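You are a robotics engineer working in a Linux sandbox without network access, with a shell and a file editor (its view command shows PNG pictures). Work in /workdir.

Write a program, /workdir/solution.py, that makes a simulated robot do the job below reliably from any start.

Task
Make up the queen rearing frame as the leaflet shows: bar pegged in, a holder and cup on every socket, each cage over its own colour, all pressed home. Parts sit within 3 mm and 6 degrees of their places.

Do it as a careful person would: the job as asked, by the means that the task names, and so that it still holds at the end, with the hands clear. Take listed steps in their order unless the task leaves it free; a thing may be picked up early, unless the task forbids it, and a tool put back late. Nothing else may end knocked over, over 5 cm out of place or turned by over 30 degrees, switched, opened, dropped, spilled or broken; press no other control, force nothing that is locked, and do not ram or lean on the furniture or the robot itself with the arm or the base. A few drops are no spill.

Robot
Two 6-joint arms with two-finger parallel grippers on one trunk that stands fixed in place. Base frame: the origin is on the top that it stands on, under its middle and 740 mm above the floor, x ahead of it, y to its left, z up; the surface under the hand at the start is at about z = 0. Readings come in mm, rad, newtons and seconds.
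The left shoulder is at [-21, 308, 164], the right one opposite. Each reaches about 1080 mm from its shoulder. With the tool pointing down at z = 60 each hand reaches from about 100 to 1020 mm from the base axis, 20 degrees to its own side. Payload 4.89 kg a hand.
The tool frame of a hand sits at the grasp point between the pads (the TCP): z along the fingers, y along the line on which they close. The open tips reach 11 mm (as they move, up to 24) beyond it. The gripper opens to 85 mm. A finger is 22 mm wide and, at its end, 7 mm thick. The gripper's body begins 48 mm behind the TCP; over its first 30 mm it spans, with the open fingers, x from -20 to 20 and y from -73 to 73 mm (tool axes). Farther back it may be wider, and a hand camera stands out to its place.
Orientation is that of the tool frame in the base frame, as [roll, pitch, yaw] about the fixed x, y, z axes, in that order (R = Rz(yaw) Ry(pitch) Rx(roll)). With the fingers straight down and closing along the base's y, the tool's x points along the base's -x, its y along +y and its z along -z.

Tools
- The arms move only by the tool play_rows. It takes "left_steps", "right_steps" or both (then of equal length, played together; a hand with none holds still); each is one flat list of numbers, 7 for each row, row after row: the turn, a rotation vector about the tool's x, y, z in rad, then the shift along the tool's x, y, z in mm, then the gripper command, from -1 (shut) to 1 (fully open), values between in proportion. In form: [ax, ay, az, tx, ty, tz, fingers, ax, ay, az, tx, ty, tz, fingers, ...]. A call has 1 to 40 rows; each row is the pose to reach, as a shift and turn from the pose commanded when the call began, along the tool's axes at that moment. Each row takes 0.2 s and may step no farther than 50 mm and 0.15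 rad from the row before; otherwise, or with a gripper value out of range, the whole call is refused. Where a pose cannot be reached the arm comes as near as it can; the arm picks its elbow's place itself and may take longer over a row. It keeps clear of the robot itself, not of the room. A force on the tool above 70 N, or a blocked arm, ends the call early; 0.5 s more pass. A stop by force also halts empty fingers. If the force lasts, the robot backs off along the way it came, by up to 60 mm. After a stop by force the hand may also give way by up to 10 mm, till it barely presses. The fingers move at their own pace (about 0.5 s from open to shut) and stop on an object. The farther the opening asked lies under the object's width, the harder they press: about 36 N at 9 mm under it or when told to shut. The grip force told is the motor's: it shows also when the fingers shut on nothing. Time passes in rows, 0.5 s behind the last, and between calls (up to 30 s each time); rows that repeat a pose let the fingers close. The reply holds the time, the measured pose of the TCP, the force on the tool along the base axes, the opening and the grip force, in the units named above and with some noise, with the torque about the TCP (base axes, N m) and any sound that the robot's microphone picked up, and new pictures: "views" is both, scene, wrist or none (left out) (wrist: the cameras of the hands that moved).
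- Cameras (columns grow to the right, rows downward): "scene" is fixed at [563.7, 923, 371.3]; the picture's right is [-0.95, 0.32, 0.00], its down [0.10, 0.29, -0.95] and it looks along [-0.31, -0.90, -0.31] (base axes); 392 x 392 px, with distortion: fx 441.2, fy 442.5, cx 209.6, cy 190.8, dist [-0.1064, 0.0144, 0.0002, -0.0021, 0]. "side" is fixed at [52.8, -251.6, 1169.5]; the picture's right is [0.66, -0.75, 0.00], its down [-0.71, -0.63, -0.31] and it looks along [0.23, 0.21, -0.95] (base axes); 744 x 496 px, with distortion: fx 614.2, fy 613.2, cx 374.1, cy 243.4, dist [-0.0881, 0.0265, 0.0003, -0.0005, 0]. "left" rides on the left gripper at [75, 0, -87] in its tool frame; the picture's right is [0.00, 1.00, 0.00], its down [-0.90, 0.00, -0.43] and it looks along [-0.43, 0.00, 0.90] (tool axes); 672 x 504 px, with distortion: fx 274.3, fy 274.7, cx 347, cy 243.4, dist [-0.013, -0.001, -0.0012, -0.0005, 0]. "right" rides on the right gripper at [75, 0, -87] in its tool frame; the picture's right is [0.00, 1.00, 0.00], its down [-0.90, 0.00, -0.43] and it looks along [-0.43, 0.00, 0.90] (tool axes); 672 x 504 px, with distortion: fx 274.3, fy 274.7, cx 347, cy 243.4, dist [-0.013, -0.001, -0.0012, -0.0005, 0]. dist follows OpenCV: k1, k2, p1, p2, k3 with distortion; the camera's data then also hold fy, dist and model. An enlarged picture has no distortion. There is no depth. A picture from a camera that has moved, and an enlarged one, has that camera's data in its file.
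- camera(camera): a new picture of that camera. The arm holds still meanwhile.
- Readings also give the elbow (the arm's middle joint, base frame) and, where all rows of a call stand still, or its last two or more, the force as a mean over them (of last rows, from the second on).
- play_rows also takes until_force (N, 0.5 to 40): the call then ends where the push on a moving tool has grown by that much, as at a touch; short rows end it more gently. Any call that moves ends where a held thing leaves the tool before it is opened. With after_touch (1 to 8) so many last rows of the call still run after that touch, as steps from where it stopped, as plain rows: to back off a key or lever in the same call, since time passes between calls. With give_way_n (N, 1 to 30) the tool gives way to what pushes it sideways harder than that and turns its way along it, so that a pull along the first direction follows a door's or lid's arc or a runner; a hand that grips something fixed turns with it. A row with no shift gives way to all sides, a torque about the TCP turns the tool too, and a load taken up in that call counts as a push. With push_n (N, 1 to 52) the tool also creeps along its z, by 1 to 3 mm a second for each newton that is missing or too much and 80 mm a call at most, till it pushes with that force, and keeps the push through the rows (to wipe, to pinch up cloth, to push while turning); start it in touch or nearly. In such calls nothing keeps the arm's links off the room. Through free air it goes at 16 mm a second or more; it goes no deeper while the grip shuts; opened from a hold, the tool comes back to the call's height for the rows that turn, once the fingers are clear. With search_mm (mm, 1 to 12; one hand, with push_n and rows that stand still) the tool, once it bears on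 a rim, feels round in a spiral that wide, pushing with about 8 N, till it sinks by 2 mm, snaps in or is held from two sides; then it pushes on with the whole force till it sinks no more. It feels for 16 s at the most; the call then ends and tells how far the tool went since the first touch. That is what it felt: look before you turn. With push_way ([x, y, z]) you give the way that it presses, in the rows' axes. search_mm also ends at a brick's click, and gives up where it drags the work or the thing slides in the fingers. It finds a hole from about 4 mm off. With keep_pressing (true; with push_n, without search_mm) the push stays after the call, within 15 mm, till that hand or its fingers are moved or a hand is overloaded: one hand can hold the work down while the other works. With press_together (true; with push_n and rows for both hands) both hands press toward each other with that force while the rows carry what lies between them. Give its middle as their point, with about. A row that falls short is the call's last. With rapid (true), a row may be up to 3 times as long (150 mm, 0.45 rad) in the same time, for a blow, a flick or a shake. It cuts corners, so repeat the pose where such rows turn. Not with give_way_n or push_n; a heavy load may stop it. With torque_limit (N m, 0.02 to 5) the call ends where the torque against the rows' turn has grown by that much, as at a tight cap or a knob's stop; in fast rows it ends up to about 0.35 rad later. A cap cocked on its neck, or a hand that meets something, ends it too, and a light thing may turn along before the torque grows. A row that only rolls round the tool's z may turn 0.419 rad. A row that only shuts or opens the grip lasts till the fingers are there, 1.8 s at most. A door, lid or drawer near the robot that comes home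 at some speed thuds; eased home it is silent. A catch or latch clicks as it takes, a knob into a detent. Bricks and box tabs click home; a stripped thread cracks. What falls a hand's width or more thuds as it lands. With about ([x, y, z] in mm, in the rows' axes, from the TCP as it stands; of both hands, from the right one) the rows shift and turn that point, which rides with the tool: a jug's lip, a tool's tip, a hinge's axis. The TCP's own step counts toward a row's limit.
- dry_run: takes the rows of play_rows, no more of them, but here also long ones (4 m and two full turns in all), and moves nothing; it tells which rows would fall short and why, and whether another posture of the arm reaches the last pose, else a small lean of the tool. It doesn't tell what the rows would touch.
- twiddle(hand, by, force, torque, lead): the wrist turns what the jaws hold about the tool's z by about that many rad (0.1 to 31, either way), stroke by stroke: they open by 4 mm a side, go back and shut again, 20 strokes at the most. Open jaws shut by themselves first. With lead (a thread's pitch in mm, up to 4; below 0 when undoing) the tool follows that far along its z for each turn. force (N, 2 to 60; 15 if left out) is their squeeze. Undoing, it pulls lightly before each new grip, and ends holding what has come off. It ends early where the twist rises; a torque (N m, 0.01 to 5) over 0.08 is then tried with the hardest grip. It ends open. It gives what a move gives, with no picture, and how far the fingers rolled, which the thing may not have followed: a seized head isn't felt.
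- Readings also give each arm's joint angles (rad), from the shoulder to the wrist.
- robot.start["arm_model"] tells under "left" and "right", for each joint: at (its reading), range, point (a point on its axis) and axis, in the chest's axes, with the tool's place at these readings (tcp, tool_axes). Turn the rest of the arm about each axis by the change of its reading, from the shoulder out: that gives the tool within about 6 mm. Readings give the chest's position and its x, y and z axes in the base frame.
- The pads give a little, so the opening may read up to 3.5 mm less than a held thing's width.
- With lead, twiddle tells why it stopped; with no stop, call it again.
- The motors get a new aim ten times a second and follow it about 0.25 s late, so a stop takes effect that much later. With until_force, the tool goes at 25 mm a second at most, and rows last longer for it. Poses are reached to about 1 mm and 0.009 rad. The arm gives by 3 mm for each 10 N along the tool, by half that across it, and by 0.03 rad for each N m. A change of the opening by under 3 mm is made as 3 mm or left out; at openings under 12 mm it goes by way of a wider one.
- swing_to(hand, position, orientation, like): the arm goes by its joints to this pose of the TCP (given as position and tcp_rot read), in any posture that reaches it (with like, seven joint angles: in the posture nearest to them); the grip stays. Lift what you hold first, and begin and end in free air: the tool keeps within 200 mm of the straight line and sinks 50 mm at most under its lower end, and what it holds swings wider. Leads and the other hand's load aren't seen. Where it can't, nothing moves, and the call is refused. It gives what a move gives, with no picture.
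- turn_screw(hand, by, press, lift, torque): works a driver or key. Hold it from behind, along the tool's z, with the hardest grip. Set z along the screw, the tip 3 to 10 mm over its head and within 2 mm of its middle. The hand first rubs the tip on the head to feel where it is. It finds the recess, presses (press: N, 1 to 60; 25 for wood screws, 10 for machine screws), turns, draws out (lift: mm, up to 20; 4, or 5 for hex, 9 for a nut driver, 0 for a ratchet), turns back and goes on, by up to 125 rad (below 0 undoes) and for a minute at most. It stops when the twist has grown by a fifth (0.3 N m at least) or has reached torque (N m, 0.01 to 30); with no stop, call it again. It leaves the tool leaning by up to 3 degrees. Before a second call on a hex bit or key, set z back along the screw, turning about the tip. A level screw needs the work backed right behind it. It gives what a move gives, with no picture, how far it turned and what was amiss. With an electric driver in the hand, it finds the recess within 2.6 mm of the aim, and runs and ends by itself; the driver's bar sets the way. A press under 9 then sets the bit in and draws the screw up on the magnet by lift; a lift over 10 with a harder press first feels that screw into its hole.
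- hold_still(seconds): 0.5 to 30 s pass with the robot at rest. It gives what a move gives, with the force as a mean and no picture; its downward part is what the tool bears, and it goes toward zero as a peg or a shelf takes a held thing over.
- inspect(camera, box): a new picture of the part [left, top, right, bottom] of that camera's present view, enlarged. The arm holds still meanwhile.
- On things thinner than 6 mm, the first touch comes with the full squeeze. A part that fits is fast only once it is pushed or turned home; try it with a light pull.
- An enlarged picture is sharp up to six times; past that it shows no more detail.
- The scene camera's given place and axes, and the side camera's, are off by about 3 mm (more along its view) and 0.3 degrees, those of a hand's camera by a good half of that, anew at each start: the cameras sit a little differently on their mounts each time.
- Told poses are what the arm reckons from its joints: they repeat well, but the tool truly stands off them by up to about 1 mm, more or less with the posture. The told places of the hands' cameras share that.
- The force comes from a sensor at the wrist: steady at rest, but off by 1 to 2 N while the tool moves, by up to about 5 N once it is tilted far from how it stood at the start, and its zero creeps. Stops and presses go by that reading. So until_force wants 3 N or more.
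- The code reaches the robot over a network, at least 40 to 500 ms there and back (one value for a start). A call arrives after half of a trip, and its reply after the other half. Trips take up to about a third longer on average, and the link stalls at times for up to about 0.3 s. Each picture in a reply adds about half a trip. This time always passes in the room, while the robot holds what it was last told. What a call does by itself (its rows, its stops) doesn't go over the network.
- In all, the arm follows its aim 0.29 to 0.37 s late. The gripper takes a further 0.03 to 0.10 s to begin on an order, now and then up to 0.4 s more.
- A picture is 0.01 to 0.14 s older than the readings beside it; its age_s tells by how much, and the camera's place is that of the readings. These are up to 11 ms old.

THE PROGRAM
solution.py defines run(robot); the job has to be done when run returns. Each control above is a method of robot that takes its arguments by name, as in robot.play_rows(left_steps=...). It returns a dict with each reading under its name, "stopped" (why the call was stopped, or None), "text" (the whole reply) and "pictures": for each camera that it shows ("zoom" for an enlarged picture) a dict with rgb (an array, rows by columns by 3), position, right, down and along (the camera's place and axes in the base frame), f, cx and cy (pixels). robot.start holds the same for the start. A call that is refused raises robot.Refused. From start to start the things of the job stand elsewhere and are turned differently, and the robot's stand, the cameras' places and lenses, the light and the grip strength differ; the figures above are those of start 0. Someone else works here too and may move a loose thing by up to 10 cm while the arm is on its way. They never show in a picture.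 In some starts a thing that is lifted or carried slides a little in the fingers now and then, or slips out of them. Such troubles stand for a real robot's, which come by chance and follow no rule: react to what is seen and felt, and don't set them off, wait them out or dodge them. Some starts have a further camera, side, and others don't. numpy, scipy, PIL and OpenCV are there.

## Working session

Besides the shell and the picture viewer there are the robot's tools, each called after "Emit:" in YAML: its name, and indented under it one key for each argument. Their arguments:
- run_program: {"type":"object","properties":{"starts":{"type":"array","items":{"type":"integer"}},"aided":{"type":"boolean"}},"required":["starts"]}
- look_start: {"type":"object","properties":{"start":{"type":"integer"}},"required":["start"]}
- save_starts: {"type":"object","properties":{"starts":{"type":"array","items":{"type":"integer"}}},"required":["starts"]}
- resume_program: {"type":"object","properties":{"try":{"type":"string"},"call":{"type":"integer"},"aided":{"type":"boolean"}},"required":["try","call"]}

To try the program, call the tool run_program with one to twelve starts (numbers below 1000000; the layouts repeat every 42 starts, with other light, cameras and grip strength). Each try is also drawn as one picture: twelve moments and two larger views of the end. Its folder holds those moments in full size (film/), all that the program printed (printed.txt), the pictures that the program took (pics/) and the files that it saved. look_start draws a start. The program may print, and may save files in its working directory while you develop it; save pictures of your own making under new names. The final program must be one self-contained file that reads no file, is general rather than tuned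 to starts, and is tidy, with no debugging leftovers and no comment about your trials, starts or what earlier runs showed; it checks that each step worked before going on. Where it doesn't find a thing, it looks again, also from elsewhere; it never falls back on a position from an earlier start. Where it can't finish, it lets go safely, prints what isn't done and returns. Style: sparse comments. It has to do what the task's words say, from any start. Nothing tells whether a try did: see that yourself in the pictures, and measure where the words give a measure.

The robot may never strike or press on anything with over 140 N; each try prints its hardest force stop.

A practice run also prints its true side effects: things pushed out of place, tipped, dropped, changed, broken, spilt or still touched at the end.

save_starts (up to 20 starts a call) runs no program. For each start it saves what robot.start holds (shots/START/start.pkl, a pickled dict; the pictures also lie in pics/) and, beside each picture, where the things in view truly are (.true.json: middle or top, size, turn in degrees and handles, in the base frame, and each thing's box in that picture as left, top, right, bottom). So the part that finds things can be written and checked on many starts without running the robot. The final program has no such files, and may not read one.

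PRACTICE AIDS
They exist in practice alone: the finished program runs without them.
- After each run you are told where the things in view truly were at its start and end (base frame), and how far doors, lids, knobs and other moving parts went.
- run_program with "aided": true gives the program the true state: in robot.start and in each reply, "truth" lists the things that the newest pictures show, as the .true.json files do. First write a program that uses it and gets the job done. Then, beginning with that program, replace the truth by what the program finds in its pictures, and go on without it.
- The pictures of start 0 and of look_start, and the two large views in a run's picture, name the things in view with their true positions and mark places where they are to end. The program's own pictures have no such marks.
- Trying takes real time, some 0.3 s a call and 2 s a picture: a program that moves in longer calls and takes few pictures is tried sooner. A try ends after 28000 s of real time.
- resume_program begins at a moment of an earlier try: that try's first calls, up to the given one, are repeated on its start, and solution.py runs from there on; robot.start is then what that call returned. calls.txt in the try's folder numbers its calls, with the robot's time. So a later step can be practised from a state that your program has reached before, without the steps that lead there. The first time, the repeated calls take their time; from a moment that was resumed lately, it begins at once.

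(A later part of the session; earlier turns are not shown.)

```bash
cd /workdir && cat src/45_scene.py src/47_closeup.py
```

```text
LENGTH = {"peg": 59.0, "holder": 21.0, "cup": 17.0, "cage": 68.0}
RADIUS = {"peg": 7.0, "holder": 8.0, "cup": 6.0, "cage": 11.8}
# What a patch of each colour may be, and the least area that it has then.
TINTS = {"blue": (["cage"], 350), "green": (["cage"], 350), "red": (["cage"], 350), "yellow": (["cage"], 350),
         "orange": (["cup", "peg"], 35), "white": (["holder", "cage"], 70)}
# Each part on a socket: the height of its lower end over the bar's underside, and how far it goes in.
STACK = ("holder", 15.2, 6.8), ("cup", 29.2, 7.0), ("cage", 15.0, 31.3)
FLIP = pose(axes=turn(np.pi * Z))
GRAZE = 0.7  # fingers may come this much nearer to the table and the mats than to other things
TRUNK = [drum(np.eye(4), 55, 0, 90), block(np.eye(4), (-130, -45, 30), (93, 45, 107)),
         block(pose((0, 0, 60), turn(-0.25 * Y)), (-50, -45, 0), (50, 45, 900))]


class Seat:
    """A part's place on the frame. The part comes in from the way out, and meets its mate at depth from home."""

    def __init__(self, kind, name, T, out, depth, colour=None, needs=None):
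        self.kind, self.name, self.T, self.out, self.depth = kind, name, T, out, depth
        self.colour, self.needs, self.part, self.tries = colour, needs, None, 0


def make_seats():
    """All places, in the leaflet's order."""
    bar = Seat("bar", "the bar", pose((0, 0, SLOT_FLOOR)), Z, POST_TOP - SLOT_FLOOR)
    pegs = [Seat("peg", f"the peg at the {name} end", pose((x, 41 - FRAME_HALF, HOLE_Z), axes_along(-Y, X)), -Y, 41, needs=bar)
            for name, x in (("white", -HOLE_X), ("blue", HOLE_X))]
    seats, under = [bar] + pegs, [bar] * len(SOCKETS)
    for kind, z, depth in STACK:
        under = [Seat(kind, f"the {kind} on {colour}", pose((x, 0, SLOT_FLOOR + z)), Z, depth, colour if kind == "cage" else None, below)
                 for colour, x, below in zip(COLOURS, SOCKETS, under)]
        seats += under
    return seats


class Part:
    """A loose or a fitted part. seat is None until it has been put in its place."""

    def __init__(self, kind, T, colour=None):
        self.kind, self.T, self.colour, self.shape = kind, T, colour, SHAPES[kind]
        self.seat, self.troubles = None, 0

    def __str__(self):
        return f"{self.colour} cage" if self.colour else self.kind

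    @property
    def middle(self):
        return carry(self.T, (0, 0, LENGTH.get(self.kind, 22) / 2))

    def solids(self):
        return solids_of(self.shape, self.T)

    def balls(self):
        if self.kind == "bar":
            return rod((-122, 0, 9), (122, 0, 9), 14, 15)
        return rod((0, 0, RADIUS[self.kind] / 2), (0, 0, LENGTH[self.kind] - RADIUS[self.kind] / 2), RADIUS[self.kind], 6)


class Patch:
    """A patch of colour on the table that has not been made out yet."""

    def __init__(self, tint, points):
        self.tint, self.points, self.middle, self.looks = tint, points, points.mean(0), 0

    def solids(self):
        cells = np.unique(np.rint(self.points[:, :2] / 10), axis=0) * 10
        return [drum(np.eye(4), 8, 0, 26 if self.tint in ("orange", "white") else 33, at) for at in cells]


def solids_of(shape, T):
    return [block(T, *box) for box in shape.boxes] + [drum(T, *barrel) for barrel in shape.barrels]


def ball_hull(ball):
    return ball[:3] + ball[3] * 1.1 * np.array([unit(vec(*p)) for p in itertools.product((-1, 0, 1), repeat=3) if any(p)])


class Scene:
    """What is known to stand where."""

    def __init__(self):
        self.bench = self.frame = None
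        self.parts, self.patches, self.seats = [], [], make_seats()

    def move_frame(self, T):
        self.frame = T
        for seat in self.seats:
            if seat.part:
                seat.part.T = T @ seat.T

    def assembly(self, *kinds, without=None):
        """The frame with what stands on it as one shape, which has the edges of these kinds only."""
        shape = Shape(1.0)
        shape.mount(FRAME, (0, 0, 0), "frame" in kinds)
        for seat in self.seats:
            if seat.part and seat.kind != "peg" and seat is not without:
                shape.mount(seat.part.shape, seat.T[:3, 3], seat.kind in kinds)
        return shape

    def fill(self, seat, part):
        seat.part, part.seat, part.T = part, seat, self.frame @ seat.T

    def forget(self, part):
        self.parts.remove(part)
        if part.seat:
            part.seat.part = None

    def loose(self):
        return [part for part in self.parts if part.seat is None]

    def obstacles(self, without=()):
        solids = TRUNK + [block(np.eye(4), (-2000, -2000, -200), (2000, 2000, -GRAZE))]
        if self.bench is None:
            return Obstacles(solids + [block(np.eye(4), (0, -800, 0), (900, 800, 90)), block(np.eye(4), (540, -400, 0), (900, 400, 240))])
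        solids += solids_of(BENCH, shifted(self.bench, -GRAZE * Z)) + solids_of(BOARD, self.bench @ LEAFLET)
        solids += [drum(self.bench, radius, 0, top, (x, y)) for x, y, radius, top in FIXTURES]
        solids += [block(self.bench, (11, y - 8, 0), (17, y + 8, 12.5)) for y in PEG_RESTS]
        solids += [block(self.bench, (165, -212, 0), (330, 212, 4)), block(self.bench, (300, -212, 0), (330, 212, 240))]
        if self.frame is not None:
            solids += solids_of(FRAME, self.frame)
        return Obstacles(solids + [s for thing in self.parts + self.patches if thing not in without for s in thing.solids()])

    def level(self, point):
        """The height of the table or the mat at a point."""
        x, y, _ = np.abs(carry(inverse(self.bench), point))
        return MAT_TOP if x < MAT_HALF[0] and abs(y - MATS[0]) < MAT_HALF[1] else 0.0

    def fixed(self):
        return [(BOARD, self.bench @ LEAFLET)] + ([] if self.frame is None else [(FRAME, self.frame)])

    def ground(self, view):
        """The pixels that show the table and what is on it, and not the robot, the leaflet or the room."""
        hulls = [h for blind in view.blinds for h in hulls_of(*blind)]
        hulls += [ball_hull(b) for b in view.robot if norm(b[:3] - view.eye) > b[3] + 25]
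        if self.bench is None:
            return ~outline(view, hulls, 4)
        top = [(x, y, 0) for x in (TABLE[0][0] + 4, TABLE[1][0] - 4) for y in (TABLE[0][1] + 4, TABLE[1][1] - 4)]
        wedge = [(x, y, z) for x, z in ((157, 0), (312, 270), (335, 0)) for y in (-213, 213)]
        return outline(view, [carry(self.bench, top)]) & ~outline(view, hulls + [carry(self.bench, wedge)], 3)

    def layers(self, chart, view, z, known=()):
        """The colour layers of a picture, and the mask of its pixels that show neither the robot nor known things."""
        ground = self.ground(view)
        seen = chart.warp(view, ground.astype("f4"), z) > 0.98
        if seen.sum() < 100:
            return None, ground
        level = np.where(chart.footprint(hulls_of(BENCH, self.bench)), np.float32(0.74), np.float32(1))
        layers = tints(chart.warp(view, view.rgb, z), seen, level, chart.cell)
        return layers, ground & ~outline(view, [hull for thing in known for hull in hulls_of(*thing)], 3)

    def find_bench(self, views):
        chart, self.bench, layers = Chart((-100, -800), (850, 800), 4.0), None, []
        for view in views:
            shade = np.log(view.rgb.mean(2, dtype="f4") + 8)
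            contrast = shade - cv2.GaussianBlur(shade, (0, 0), 20 * view.f / view.eye[2])
            layers.append(chart.warp(view, contrast.clip(-0.15, 0.15), MAT_TOP))
        layer = blended(layers, [chart.weight(view, self.ground(view), MAT_TOP) for view in views])
        marks = [(0, -sign, 160 - 8 * sign, y) for y in range(-200, 201, 40) for sign in (1, -1)]
        for y, sign, side, step in itertools.product(MATS, (1, -1), (1, -1), range(-120, 121, 30)):
            marks += [(0, sign, side * (MAT_HALF[0] + 7 * sign), y + step), (0, sign, step, y + side * (MAT_HALF[1] + 7 * sign))]
        self.bench = chart.match([layer], marks, np.arange(-0.3, 0.31, 0.02))[0]
        return self.fit_bench(views)

    def fit_bench(self, views):
        slack = slack_of([10 * X, 10 * Y], [0.02 * Z])
        starts = [shifted(self.bench, by) for by in (0 * X, 4 * X, -4 * X, 4 * Y, -4 * Y)]
        T, _ = best_of(fit_edges(STUDS, T, views, slack, 4.0) for T in starts)
        self.bench, share = fit_edges(BENCH, T, views, slack, 1.0)
        return share


class Overview:
    """The table seen from above, pieced together from several pictures."""

    CELL = 1.5

    def __init__(self, scene, views):
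        self.scene, self.views, self.z = scene, views, 14.0
        self.corners = carry(scene.bench, [(*corner, 0) for corner in TABLE])[:, :2]

    def mosaic(self, cell, known=()):
        chart, sums, total = Chart(*self.corners, cell), {}, 1e-3
        for view in self.views:
            layers, mask = self.scene.layers(chart, view, self.z, known)
            if layers:
                weight = chart.weight(view, mask, self.z)
                sums, total = {name: sums.get(name, 0) + layer * weight for name, layer in layers.items()}, total + weight
        return chart, {name: layer / total for name, layer in sums.items()}

    def coarse(self):
        return self.mosaic(2.5)

    def showing(self, T, count=6):
        """The pictures that show this place best."""
        views = [view for view in self.views if view.shows(T[None, :3, 3], 20).all()]
        return sorted(views, key=lambda view: norm(view.eye - T[:3, 3]) ** 3 / view.f)[:count]

    def find_frame(self):
        chart, layers = self.coarse
        marks = [("bright", -3.0, x, y) for x in (-115, -95, 95, 115) for y in (-52, -38, 38, 52)]
        for x in range(-130, 131, 20):
            marks += [("cream", 1.0, x, -13), ("cream", 1.0, x, 13), ("cream", -0.7, x, -36), ("cream", -0.7, x, 36)]
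        guess = chart.match(layers, marks, np.arange(0, np.pi, 0.04))[0]
        views, slack = self.showing(guess), slack_of([10 * X, 10 * Y], [0.05 * Z])
        starts = [guess @ pose(by) for by in (0 * X, 6 * X, -6 * X, 5 * Y, -5 * Y)]
        T, share = best_of(fit_edges(FRAME, T, views, slack, 5.0) for T in starts)
        before = self.scene.frame
        return T @ FLIP if before is not None and T[:3, 0] @ before[:3, 0] < 0 else T, share

    def find_bar(self):
        chart, layers = self.coarse
        marks = [("cream", 1.0, x, 0) for x in (-125, -114, -66, -22, 22, 66, 118)] + [("orange", 0.5, x, 0) for x in SOCKETS]
        marks += [(colour, 2.0, x + step, 0) for colour, x in zip(COLOURS[:4], SOCKETS) for step in (-14, 14)]
        marks += [("cream", -1.0, x, y) for x in (-66, -22, 22, 66) for y in (-17, 17)]
        marks += [(colour, -2.0, x, 0) for colour, x in zip(COLOURS[:4], SOCKETS)]
        guess = chart.match(layers, marks, np.arange(0, 2 * np.pi, 0.04))[0]
        views, slack = self.showing(guess), slack_of(8 * np.eye(3), 0.1 * np.eye(3))
        starts = [guess @ pose((x, 0, z)) for x in (-4, 0, 4) for z in (0, MAT_TOP)]
        return best_of(fit_edges(BAR, T, views, slack, 4.0) for T in starts)

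    def patches(self):
        """The patches of colour that no known thing accounts for."""
        known = [(part.shape, part.T) for part in self.scene.parts] + [(FRAME, self.scene.frame)]
        chart, layers = self.mosaic(self.CELL, known)
        found, taken = [], np.zeros(chart.shape, bool)
        for tint, (_, least) in TINTS.items():
            labels, _ = ndimage.label(ndimage.binary_closing((layers[tint] > 0.4) & ~taken, iterations=2))
            for i, box in enumerate(ndimage.find_objects(labels)):
                cells = np.argwhere(labels[box] == i + 1) + (box[0].start, box[1].start)
                if len(cells) * chart.cell ** 2 > least:
                    found.append(Patch(tint, np.array([chart.place(cell, self.z) for cell in cells])))
                    taken |= ndimage.binary_dilation(labels == i + 1)
        return found
def resting_poses(kind):
    """The ways that a part may lie or stand, with its middle over the origin and its lowest point at z = 0."""
    tilts = {"peg": (90, 72), "holder": (0, 50, 70, 90, 112, 180), "cup": (0, 70, 90, 180), "cage": (0, 79, 90, 101, 180)}[kind]
    points = np.vstack(SHAPES[kind].hulls)
    for tilt in np.radians(tilts):
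        for yaw in np.linspace(0, 2 * np.pi, 36 if LENGTH[kind] > 30 else 20, endpoint=False) if np.sin(tilt) > 0.1 else [0]:
            R = turn(yaw * Z) @ turn(tilt * Y)
            yield pose(-R[:, 2] * (1, 1, 0) * LENGTH[kind] / 2 - (points @ R[2]).min() * Z, R)


def ends(kind, T):
    return carry(T, [(-132, 0, 0), (132, 0, 0)] if kind == "bar" else [(0, 0, 0), (0, 0, LENGTH[kind])])


def part_slack(kind, T, shift, angle):
    turns = [angle * T[:3, 0], angle * T[:3, 1]] + ([angle * T[:3, 2]] if kind in ("peg", "bar") else [])
    return slack_of(np.eye(3) * shift, turns)


def fit_part(kind, T, views, start=1.5, shift=(3, 3, 2), angle=0.15):
    return fit_edges(SHAPES[kind], T, views, part_slack(kind, T, shift, angle), start)


class Closeup:
    """Pictures of one spot, in which small parts are made out by their colour and their edges."""

    def __init__(self, scene, views, point, span=150, without=()):
        self.scene, self.z = scene, scene.level(point) + 9.0
        self.chart = Chart(point[:2] - span / 2, point[:2] + span / 2, 0.7)
        known = scene.fixed() + [(part.shape, part.T) for part in scene.parts if part not in without]
        self.views, self.layers, self.open = [], [], []
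        for view in views:
            layers, mask = scene.layers(self.chart, view, self.z, known)
            if layers:
                self.views.append(view)
                self.layers.append(layers)
                self.open.append(self.chart.warp(view, mask.astype("f4"), self.z) > 0.98)

    def shadow(self, view, shape, T):
        hulls = [hull - view.eye for hull in hulls_of(shape, T)]
        return self.chart.footprint([view.eye + hull * (self.z - view.eye[2]) / hull[:, 2:] for hull in hulls])

    def evidence(self, kind, tint):
        """For each picture, how much each cell speaks for such a part (1) or against it (-1)."""
        size = 7 if kind == "cage" else 3
        tint = "cream" if kind == "holder" else tint
        return [(2 * cv2.morphologyEx(layers[tint], cv2.MORPH_CLOSE, np.ones((size, size))) - 1) * shown
                for layers, shown in zip(self.layers, self.open)]

    def cover(self, kind, T, evidence):
        """The evidence inside a part's outline: its mean, and its sum in mm2 for each picture."""
        cells = np.concatenate([e[self.shadow(view, SHAPES[kind], T)] for view, e in zip(self.views, evidence)])
        return cells.sum() / max(len(cells), 1), cells.sum() * self.chart.cell ** 2 / len(evidence)

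    def guesses(self, kind, evidence, near, within):
        x, y = self.chart.offsets(near)
        allowed, guesses = np.hypot(x, y) < within, []
        centre = np.array(self.chart.shape) // 2
        for level in {self.scene.level(near + (within + 8) * step) for step in (0 * X, X, -X, Y, -Y)}:
            for rest in resting_poses(kind):
                T, score = shifted(rest, self.chart.place(centre, level)), 0
                for view, e in zip(self.views, evidence):
                    shadow = self.shadow(view, SHAPES[kind], T)
                    cells = np.vstack([np.argwhere(shadow), centre])
                    (i, j), (k, m) = cells.min(0), cells.max(0) + 1
                    anchor = int(centre[1] - j), int(centre[0] - i)
                    score = score + cv2.filter2D(e, -1, shadow[i:k, j:m].astype("f4"), anchor=anchor, borderType=cv2.BORDER_CONSTANT)
                best = np.unravel_index(np.where(allowed, score, -1e9).argmax(), score.shape)
                guesses.append((score[best], shifted(rest, self.chart.place(best, level))))
        return sorted(guesses, key=lambda guess: -guess[0])

    def make_out(self, kind, tint, near, within):
        """The likeliest pose of such a part near this point, with the share of its edges found and its cover."""
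        evidence = self.evidence(kind, tint)
        guesses, starts = self.guesses(kind, evidence, near, within), []
        for score, T in guesses:
            if score > 0.6 * guesses[0][0] > 0 and len(starts) < 10 and all(
                    norm(ends(kind, T) - ends(kind, S), axis=1).max() > 5 for S in starts):
                starts.append(T)
        fits = [(None, 0.0, 0.0, 0.0)]
        for T in starts:
            T, share = fit_part(kind, T, self.views, 2.0)
            fits.append((T, share, *self.cover(kind, T, evidence)))
        return max(fits, key=lambda fit: fit[1] * np.sqrt(max(fit[3], 0)))
```

```bash
cd /workdir && cat src/50_hand.py src/55_plan.py
```

```text
STIFFNESS = 2.4  # N for each mm that the arm is aimed into something


class Setback(Exception):
    """A step did not work; the job looks again and goes on from what it finds."""


class FrameLost(Setback):
    pass


class PartLost(Setback):
    def __init__(self, part):
        super().__init__(f"the {part} is not where it was")
        self.part = part


class Hand:
    """One arm: its readings, its moves and its camera."""

    def __init__(self, robot, name, scene):
        self.robot, self.name, self.scene, self.other = robot, name, scene, None
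        self.limb = Limb(robot.start["arm_model"][name], vec(*robot.start["chest position"]))
        self.side = self.limb.mirror[1, 1]
        self.read(robot.start)
        self.opening = self.width
        self.lens = robot.camera(camera=name)["pictures"][name]
        self.camera = inverse(self.T) @ View(self.lens).told
        self.mount = np.eye(4)
        self.held = self.hold = self.grasp = None
        self.snapped, self.barred = False, []
        self.foot = carry(self.limb.mirror, self.limb.shoulder)[:2]
        self.home = self.limb.joints(pose((340, 640 * self.side, 330), DOWN))

    def call(self, control, **arguments):
        try:
            reply = getattr(self.robot, control)(**arguments)
        except self.robot.Refused as refusal:
            raise Setback(f"refused: {refusal}") from None
        self.snapped |= "snap" in str(reply.get("heard"))
        return reply

    def read(self, reply):
        get = lambda key: reply[f"{self.name}_{key}"]
        self.T = pose(get("position"), Rotation.from_euler("xyz", get("tcp_rot")).as_matrix())
        self.q = np.array(get("joint angles"))[JOINTS]
        self.width = get("width")
        self.force = vec(*reply.get(f"{self.name}_mean force", get("force")))

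    def play(self, poses, opening=None, **options):
        """Goes through the poses. Tells why the robot stopped early, if it did."""
        self.opening = self.opening if opening is None else opening
        while poses:
            n = next((i for i, T in enumerate(poses) if i == 40 or apart(self.T, T)[1] > 2.9), len(poses))
            back, fingers = inverse(self.T), np.clip(self.opening / 42.5 - 1, -1, 1)
            steps = [float(v) for T in poses[:n] for v in (*rotvec(back @ T), *(back @ T)[:3, 3], fingers)]
            reply = self.call("play_rows", **{f"{self.name}_steps": steps}, **options)
            self.read(reply)
            self.other.read(reply)
            if self.held and self.width < self.grasp.width - 2.5:
                raise Setback(f"the {self.held} is not in the fingers")
            if reply["stopped"]:
                log("      stopped:", reply["stopped"][:70], self.T[:3, 3], self.force)
                return reply["stopped"]
            if n < len(poses) and apart(self.T, poses[n - 1])[0] > 4:
                return "it fell short"
            poses = poses[n:]
        return None

    def steps(self, goal, pace=40.0, start=None):
        start = self.T if start is None else start
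        way, angle = apart(start, goal)
        n = int(max(way / pace, angle / min(0.12, pace / 150))) + 1
        return [blend(start, goal, (i + 1) / n) for i in range(n)]

    def line(self, goal, pace=40.0, **options):
        return self.play(self.steps(goal, pace) + [goal], **options)

    def approach(self, goal, pace=5.0):
        """Goes straight to a pose close to other things, and stops at a touch."""
        if self.line(goal, pace, until_force=7) and apart(self.T, goal)[0] > 2:
            raise Setback(f"the {self.name} hand met something on its way")
        for _ in range(2):
            way, angle = apart(self.T, goal)
            if way > 0.35 or angle > 0.004:
                self.line(goal, 5)

    def rest(self, opening=None):
        self.play([self.T] * 3, opening)
        return self.force

    def nudge(self, by):
        return self.play([shifted(self.T, by * share) for share in (0.5, 1, 1, 1)])

    def push(self, way, reach, limit, zero, step=3.0):
        """Pushes on till the tool has gone reach, bears limit N or has felt a snap, yielding sideways; then eases off.

        zero is the force in free air. Gives where the tool stood under the load, and that load.
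        """
        start, stopped = self.T[:3, 3], False
        for _ in range(30):
            force, place = self.force - zero, self.T[:3, 3]
            left, load = reach - (place - start) @ way, -force @ way
            log("      push", round(left, 1), force, self.width, "SNAP" * self.snapped)
            if stopped or left < 0.3 or load > limit or self.snapped and load > 8:
                break
            on = min(step, max(1.0, (limit - load) / STIFFNESS + 0.5 + (load < 1) * step), left + 0.3 + 0.3 * max(load, 0))
            stopped = self.nudge(on * way + 0.15 * (force + load * way))
        if norm(force) > 2:
            self.nudge(0.85 * force / STIFFNESS if load > 5 else 0.2 * force)
        return place, load

    def posture(self, T):
        """The joint angles for a tool pose, or None if it is out of reach or like one that the arm has failed to reach."""
        q = self.limb.joints(T)
        return None if q is None or any(np.abs(q - bad).max() < 0.15 for bad in self.barred) else q

    def arm_room(self, q, T, obstacles, other=None):
        """The room left round the arm and the body of the hand."""
        upper, fore, wrist = self.limb.balls(q)
        hand = placed(T, BODY_BALLS)
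        outer = np.vstack([wrist, hand, placed(T, grid((0,), (-45, 0, 45), (-50, -5), 30))])
        theirs = self.other.bulk(tuple(self.other.home if other is None else other))
        return min(obstacles.room(hand), obstacles.room(np.vstack([fore, wrist])) - 15, gap(outer, upper) - 22,
                   gap(hand, fore) - 15, gap(np.vstack([upper, fore, outer]), theirs) - 15)

    @functools.lru_cache(8)
    def bulk(self, q):
        T = self.limb.tool(q)
        return np.vstack(self.limb.balls(q) + [placed(T, BODY_BALLS), placed(T, grid((0,), (-45, 45), (-40, 0), 35))])

    def travel_room(self, q, obstacles, other=None):
        T = self.limb.tool(q)
        tips = placed(T, finger_balls(round(self.opening))[::3])
        if self.held:
            tips = np.vstack([tips, placed(T @ self.hold, self.held.balls())])
        return min(self.arm_room(q, T, obstacles, other) + 8, obstacles.room(tips), tips[:, 2].min() - 25)

    def postures(self, a, b):
        return np.linspace(a, b, 2 + int(np.abs(b - a).max() / 0.03))

    def route(self, goal, extra, clearance):
        """Postures that lead to the posture goal, clear of everything, by way of some usual and some extra stops."""
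        obstacles, ends = self.scene.obstacles(without=[self.held]), [self.q, goal]
        stops = [shifted(self.limb.tool(q), rise * Z) for q in ends for rise in (50, 120, 220)]
        stops += [pose((x, y * self.side, 330), turn(yaw * Z) @ DOWN)
                  for x, y in ((450, 0), (450, 300), (400, 550)) for yaw in (-2.2, 0, 2.2)]
        nodes = ends + [q for q in map(self.posture, stops) if q is not None]
        scatter = np.random.default_rng(0).normal(0, 0.3, (extra, 6))
        nodes += [q for q in scatter + np.resize(ends, (extra, 6))
                  if self.limb.joints(self.limb.tool(q)) is not None and self.travel_room(q, obstacles, self.other.q) > clearance]
        spare = [self.travel_room(q, obstacles, self.other.q) for q in ends]

        def free(a, b):
            for q in self.postures(a, b)[2::3]:
                need = min([clearance] + [s - 2 + 1.4 * clearance * np.abs(q - e).max() for s, e in zip(spare, ends)])
                if self.travel_room(q, obstacles, self.other.q) < need:
                    return False
            return True

        cost = lambda a, b: 0.1 + norm((a - b) * (2, 2, 1.5, 1, 1, 0.7))
        queue, reached = [(0.0, 0.0, [0])], set()
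        while queue:
            _, gone, path = heapq.heappop(queue)
            here = nodes[path[-1]]
            if path[-1] in reached or len(path) > 1 and not free(nodes[path[-2]], here):
                continue
            if path[-1] == 1:
                return [nodes[i] for i in path]
            reached.add(path[-1])
            for i, q in enumerate(nodes):
                if i not in reached:
                    heapq.heappush(queue, (gone + cost(here, q) + cost(q, goal), gone + cost(here, q), path + [i]))
        return None

    def travel(self, goal, opening=None):
        """Takes the tool to a pose in free air, by a planned way."""
        q = self.limb.joints(goal)
        route = q is not None and (self.route(q, 0, 18) or self.route(q, 60, 14) or self.route(q, 120, 8))
        if not route:
            self.barred += [] if q is None else [q]
            raise Setback(f"no free way for the {self.name} arm")
        fine = [self.limb.tool(p) for a, b in zip(route, route[1:]) for p in self.postures(a, b)]
        poses = [self.T]
        for T, after in zip(fine, fine[1:]):
            way, angle = apart(poses[-1], after)
            if way > 45 or angle > 0.135:
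                poses.append(T)
        stopped = self.play(poses[1:] + self.steps(goal, start=poses[-1]) + [goal], opening)
        way, angle = apart(self.T, goal)
        if stopped or way > 5 or angle > 0.03:
            log("      short", goal[:3, 3], q, self.T[:3, 3], self.q, len(route))
            self.barred += [] if stopped else [q]
            raise Setback(f"the {self.name} arm did not arrive: {stopped or 'it fell short'}")

    @property
    def parked(self):
        return np.abs(self.q - self.home).max() < 0.05

    def park(self):
        if not self.parked:
            self.travel(self.limb.tool(self.home))

    def view(self, point=None, span=0.0, box=None):
        """A picture that shows span mm round the point, or the given part of the camera's field, or all of it."""
        height, width = self.lens["rgb"].shape[:2]
        if point is not None:
            local = carry(inverse(self.T @ self.camera), point)
            half = np.clip(span / 2 * self.lens["f"] / local[2], width / 12, width / 2) * vec(1, height / width)
            middle = vec(self.lens["cx"], self.lens["cy"]) + self.lens["f"] * local[:2] / local[2]
            middle = np.clip(middle, half, (width, height) - half)
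            box = np.r_[middle - half, middle + half].clip(0, (width, height) * 2)
        if box is None:
            picture = self.call("camera", camera=self.name)["pictures"][self.name]
        else:
            picture = self.call("inspect", camera=self.name, box=[float(v) for v in box])["pictures"]["zoom"]
        robot = np.vstack(self.limb.balls(self.q)[:2] + [self.other.bulk(tuple(self.other.q)), rod((0, 0, 20), (-100, 0, 500), 48)])
        return View(picture, self.T, self.mount, [(hand_shape(self.width), self.T)], robot)

    def viewpoint(self, point, slant, azimuth=None, distance=185.0):
        """A tool pose from which the camera has a clear sight of the point, near to the wished slant and azimuth."""
        obstacles, options = self.scene.obstacles(without=[self.held]), []
        for a, less, lean, more in itertools.product(np.arange(-np.pi, np.pi, np.pi / 8), (0, 0.25, 0.5), (-0.2, -0.6, 0.15), (0, 45, 110)):
            off = abs(slant - less)
            R = turn(a * Z) @ turn(-(off + lean) * Y) @ DOWN
            eye = point - (distance + more) * (np.sin(off) * heading(a) - np.cos(off) * Z)
            T = pose(eye - R @ self.camera[:3, 3], R)
            q = self.posture(T)
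            if q is not None:
                wish = 0 if azimuth is None else 6 * abs(wrap(a - azimuth))
                options.append((norm((q - self.q) * (1, 1, 1, 1, 1, 0.6)) + wish + 10 * less + 2 * abs(lean + 0.2) + more / 25, T, q, eye))
        round_it = point + 12 * np.array([X, -X, Y, -Y, Z])
        hidden = lambda shape, P, eye: shape.hides(carry(inverse(P), round_it), carry(inverse(P), eye)).any()
        screens = [(shape, P) for shape, P in self.scene.fixed() if not hidden(shape, P, point + 200 * Z)]
        for _, T, q, eye in sorted(options, key=lambda option: option[0]):
            if not any(hidden(shape, P, eye) for shape, P in screens) and self.travel_room(q, obstacles) > 20:
                return T
        return None
# Where the pads may take each kind: the stretch along its axis, the best point and length of contact, and its width.
GRIPS = {"bar": (-70, 70, 0, 20, 20.0), "peg": (41, 59, 52, 12, 14.0), "holder": (6.8, 19.8, 14, 9, 16.0),
         "cup": (7, 17, 12.5, 7, 11.6), "cage": (0, 66, 48, 18, 23.5)}
PITCHES = np.radians([0, 15, 30, 38, 45, 52, 60, 75, 90, 105, 120, 135, 150, 165, 180])
ALL_ROUND = np.linspace(-np.pi, np.pi, 24, endpoint=False)
LEEWAY = 3.5  # how far each finger opens to let go


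class Grasp:
    """A tool pose at a part, the part's pose in the tool, its width there and how far the fingers open beforehand."""

    def __init__(self, T, part_pose, width, opening, cost, short):
        self.T, self.hold, self.width, self.opening = T, inverse(T) @ part_pose, width, opening
        self.cost, self.short = cost, short

    @property
    def up(self):
        return unit(Z - self.T[:3, 1] * self.T[2, 1])


def spins(kind):
    return {"bar": [0], "peg": ALL_ROUND[::6]}.get(kind, ALL_ROUND)


def grip_axes(part, for_moving):
    """Poses whose z is a line that the pads can take, with the fingers closing along y: (pose, grip, cost)."""
    T, grip = part.T, GRIPS[part.kind]
    if part.kind == "bar":
        return [(T @ pose((0, 0, 6), axes_along(X, -Y)), grip, 0)]
    if part.kind == "peg":
        grips = [(grip, 0)] + [((8, 38, 30, 14, 6.0), 3)] * for_moving
        return [(T @ pose(axes=turn(spin * Z)), grip, cost) for spin in spins("peg") for grip, cost in grips]
    A = pose(T[:3, 3], axes_along(T[:3, 2], np.cross(T[:3, 2], Z)))
    if abs(T[2, 2]) > 0.8:
        return [(A @ pose(axes=turn(spin * Z)), grip, 0) for spin in ALL_ROUND]
    ways = [(A @ pose(axes=turn(roll * Z)), grip, 6 * abs(roll)) for roll in (0, -0.17, 0.17, -0.35, 0.35)]
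    if for_moving:
        reach = RADIUS[part.kind] * 0.45
        ways.append((A @ pose((0, 0, LENGTH[part.kind] / 2), axes_along(-Y, Z)), (-reach, reach, 0, 2 * reach, LENGTH[part.kind]), 1.5))
    return ways


@functools.lru_cache(None)
def tip_places(grip, pitch):
    """Places of the fingertips at which the pads hold the line well, and the cost of each."""
    low, high, best, enough, _ = grip
    ahead, across = vec(-np.sin(pitch), 0, -np.cos(pitch)), vec(np.cos(pitch), 0, -np.sin(pitch))
    along = np.arange(max(low - 8, best - 50), min(high + 12, best + 50), max(1.5, (high - low) / 16))
    tips = np.array([(x, 0, z) for x in np.arange(-10, 9, 1.0) for z in along])
    line = np.arange(low + 0.25, high, 0.5)
    offsets = line[:, None] * Z - tips[:, None]
    depth, aside = -offsets @ ahead, np.abs(offsets @ across)
    held = (depth > 0.7) & (depth < 28) & (aside < 10.3)
    count = held.sum(1).clip(1)
    contact, middle, aside = count / 2, (held * line).sum(1) / count, (held * aside).sum(1) / count
    cost = 10 * (1 - contact / enough).clip(0) + 3 * np.abs(middle - best) / (high - low) * (1 + 3 * (low < -50)) + 0.05 * aside
    cost += 0.5 * (5 - (held * depth).max(1)).clip(0) + 0.05 * ((held * depth).max(1) - 14).clip(0)
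    keep = contact >= 0.55 * enough
    return tips[keep], cost[keep]


def tightness(room):
    return np.where(room < 0.7, np.inf, 2.5 * (2.2 - room).clip(0))


def finger_sweep(width, opening):
    return np.vstack([finger_balls(opening), finger_balls(width)[finger_balls(width)[:, 2] > tip_reach(width) - 8]])


class Planner:
    """Finds ways to take a part and to bring it to its seat, or else to a free place on the table."""

    def __init__(self, scene, part):
        self.scene, self.part, self.obstacles = scene, part, scene.obstacles(without=[part])
        self.assembly, self.picks = scene.assembly(), {}

    def finger_cost(self, T, width, opening, shifts):
        balls = placed(T, finger_sweep(width, opening))
        tips = balls[finger_sweep(width, opening)[:, 2] > tip_reach(width) - 8][::3]
        cost = tightness(self.obstacles.rooms(tips, shifts, 2.5))
        free = np.isfinite(cost)
        if free.any():
            cost[free] = tightness(self.obstacles.rooms(balls, shifts[free], 2.5))
        return cost

    def seat_cost(self, seat, hold, width, shifts):
        """What the fingers' room at the seat costs for each shift of the hold, and how far short of home they must stop."""
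        home, out = self.scene.frame @ seat.T, self.scene.frame[:3, :3] @ seat.out
        costs, shorts = [], []
        for spin, short in itertools.product(ALL_ROUND[::6] if seat.kind != "bar" else [0], (0, 2.0) if seat.kind in ("holder", "cup") else [0]):
            P = shifted(home @ pose(axes=turn(spin * Z)), short * out)
            if (P @ hold)[2, 2] < -0.3:
                costs.append(self.finger_cost(P @ hold, width, width + 2 * LEEWAY, shifts @ P[:3, :3].T) + short)
                shorts.append(short)
        return (np.min(costs, 0), np.take(shorts, np.argmin(costs, 0))) if costs else (np.full(len(shifts), np.inf),) * 2

    def grasps(self, seat=None):
        """The grasps for which the fingers have room, best first. With a seat, they must have room there too."""
        found, at_seat = [], {}
        for (A, grip, extra), pitch in itertools.product(grip_axes(self.part, seat is None), PITCHES):
            width = grip[-1]
            T = A @ pose(axes=axes_along((-np.sin(pitch), 0, -np.cos(pitch)) * np.ones(3), Y)) @ pose(-tip_reach(width) * Z)
            tips, costs = tip_places(grip, pitch)
            tilt, shifts, shorts = between(T[:3, 2], -Z), tips @ A[:3, :3].T, np.zeros(len(tips))
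            if tilt > 1.1 or not len(tips):
                continue
            spun = A if between(A[:3, 2], self.part.T[:3, 2]) < 0.1 else self.part.T
            if seat:
                if pitch not in at_seat:
                    at_seat[pitch] = self.seat_cost(seat, inverse(spun) @ T, width, shifts @ spun[:3, :3])
                costs, shorts = costs + at_seat[pitch][0], at_seat[pitch][1]
            usable = np.flatnonzero(np.isfinite(costs))
            for margin, toll in ((4.5, 0), (3.0, 0.8), (1.8, 2.5)) if len(usable) else ():
                total = costs[usable] + self.finger_cost(T, width, width + 2 * margin, shifts[usable])
                i = usable[total.argmin()]
                if np.isfinite(total.min()):
                    cost = total.min() + toll + extra + 1.2 * tilt ** 2
                    found += [Grasp(shifted(T, shifts[i]) @ side, spun, width, width + 2 * margin, cost, shorts[i]) for side in (np.eye(4), FLIP)]
                    if total.min() < costs.min() + 0.8:
                        break
        return sorted(found, key=lambda grasp: grasp.cost)

    def arm_cost(self, hand, poses):
        """What it costs a hand to reach these poses, one after the other."""
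        qs = [hand.posture(T) for T in poses]
        if any(q is None for q in qs) or np.ptp(qs, axis=0).max() > 1.5:
            return np.inf
        room = min(hand.arm_room(q, T, self.obstacles) for q, T in zip(qs, poses))
        return np.inf if room < 2 else 0.25 * max(12 - room, 0) + 0.5 * max(abs(qs[0][5]) - 2.4, 0) + 2 * max(abs(qs[0][4] - np.pi / 2) - 0.7, 0)

    def pick_cost(self, hand, grasp):
        if (hand, grasp) not in self.picks:
            cost = self.arm_cost(hand, [grasp.T, shifted(grasp.T, 75 * grasp.up)])
            self.picks[hand, grasp] = cost + norm(grasp.T[:2, 3] - hand.foot) / 600
        return self.picks[hand, grasp]

    def placing(self, hand, hold, width, goal, out=Z, depth=0.0):
        """The best tool pose that brings the held part to a goal, spun about its axis as need be, and its cost."""
        best, back = (np.inf, None), inverse(self.scene.frame)
        tools = [goal @ pose(axes=turn(spin * Z)) @ inverse(hold) for spin in spins(self.part.kind)]
        for T in sorted(tools, key=lambda T: T[2, 2]):
            cost, entry, q = 1.2 * between(T[:3, 2], -Z) ** 2, shifted(T, (depth + 5) * out), hand.posture(T)
            if T[2, 2] > -0.3 or q is None or cost > best[0]:
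                continue
            cost += 0.1 * norm(q - hand.home) + self.finger_cost(T, width, width + 2 * LEEWAY, np.outer((0, depth / 2, depth), out)).max()
            cost += 2 * self.assembly.hides(carry(back, [goal[:3, 3] + (depth + 1) * out]), carry(back @ entry, hand.camera[:3, 3]))[0]
            if cost < best[0]:
                best = min(best, (cost + self.arm_cost(hand, [T, entry, shifted(entry, 45 * Z)]), T), key=lambda option: option[0])
        return best

    def seating(self, hand, hold, grasp, seat):
        out = self.scene.frame[:3, :3] @ seat.out
        return self.placing(hand, hold, grasp.width, shifted(self.scene.frame @ seat.T, grasp.short * out), out, seat.depth - grasp.short)

    def pressing(self, hand, top):
        """A tool pose with the shut fingertips on this point."""
        tools = [pose(top + tip_reach(0) * Z, turn(yaw * Z) @ DOWN) for yaw in ALL_ROUND]
        tools = sorted((T for T in tools if hand.posture(T) is not None), key=lambda T: norm(hand.posture(T) - hand.q))
        for T in tools:
            if self.obstacles.room(placed(T, finger_balls(0))) > 2 and self.arm_cost(hand, [T, shifted(T, 40 * Z)]) < 1:
                return T
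        return None

    def cheapest(self, hands, grasps, delivery):
        """The hand and grasp that cost least to pick with and to deliver, or None."""
        least, best, known = np.inf, None, {}
        for grasp, hand in itertools.product(grasps, hands):
            if grasp.cost + 1.2 > least:
                break
            cost, key = grasp.cost + self.pick_cost(hand, grasp), (hand, *np.round(grasp.hold[:3, 2:], 1).flat)
            if cost < least:
                if key not in known:
                    known[key] = delivery(hand, grasp)[0]
                if cost + known[key] < least:
                    least, best = cost + known[key], (hand, grasp)
        log("    plan cost", round(least, 1))
        return best

    def direct(self, hands, seat):
        """The hand and grasp that bring the part straight to its seat, or None."""
        return self.cheapest(hands, self.grasps(seat), lambda hand, grasp: self.seating(hand, grasp.hold, grasp, seat))

    def free_spots(self, hands):
        """A few level places with room round them, nearest first."""
        scene, found = self.scene, []
        spots = [carry(scene.bench, (x, y, 0)) for x in range(-180, 121, 20) for y in range(-500, 501, 20)]
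        spots = [p * (1, 1, 0) + scene.level(p) * Z for p in spots if min(norm(p[:2] - hand.foot) for hand in hands) > 290
                 and all(scene.level(p + 35 * d) == scene.level(p) for d in (X, -X, Y, -Y))]
        spots.sort(key=lambda p: norm(p - self.part.middle) + 0.5 * norm(p - scene.frame[:3, 3]))
        for radius, p in itertools.product((110, 60), spots):
            if all(norm(p - other) > 90 for other in found) and self.obstacles.room(np.array([[*p + (radius + 1) * Z, radius]])) > 0.9:
                found.append(p)
        return found[:4]

    def staging(self, hands, seat):
        """The hand, grasp and goal that move the part to a free place from where it can go straight to its seat."""
        kind, grasps, before = self.part.kind, self.grasps(), self.part.T
        for spot in self.free_spots(hands) if grasps and kind != "bar" else ():
            homeward = bearing(min((hand.foot - spot[:2] for hand in hands), key=norm))
            ways = [heading(homeward + off * np.pi / 4) for off in (0, 1, -1, 2, -2, 3, -3, 4)]
            goals = [pose(spot + RADIUS[kind] * Z - LENGTH[kind] / 2 * way, axes_along(way, np.cross(Z, way))) for way in ways]
            for goal in [pose(spot)] * (kind == "cup") + goals:
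                plan = self.cheapest(hands, grasps, lambda hand, grasp: self.placing(hand, grasp.hold, grasp.width, goal))
                if plan:
                    self.part.T = goal
                    onward = Planner(self.scene, self.part).direct(hands, seat)
                    self.part.T = before
                    if onward:
                        return *plan, goal
        return None
```

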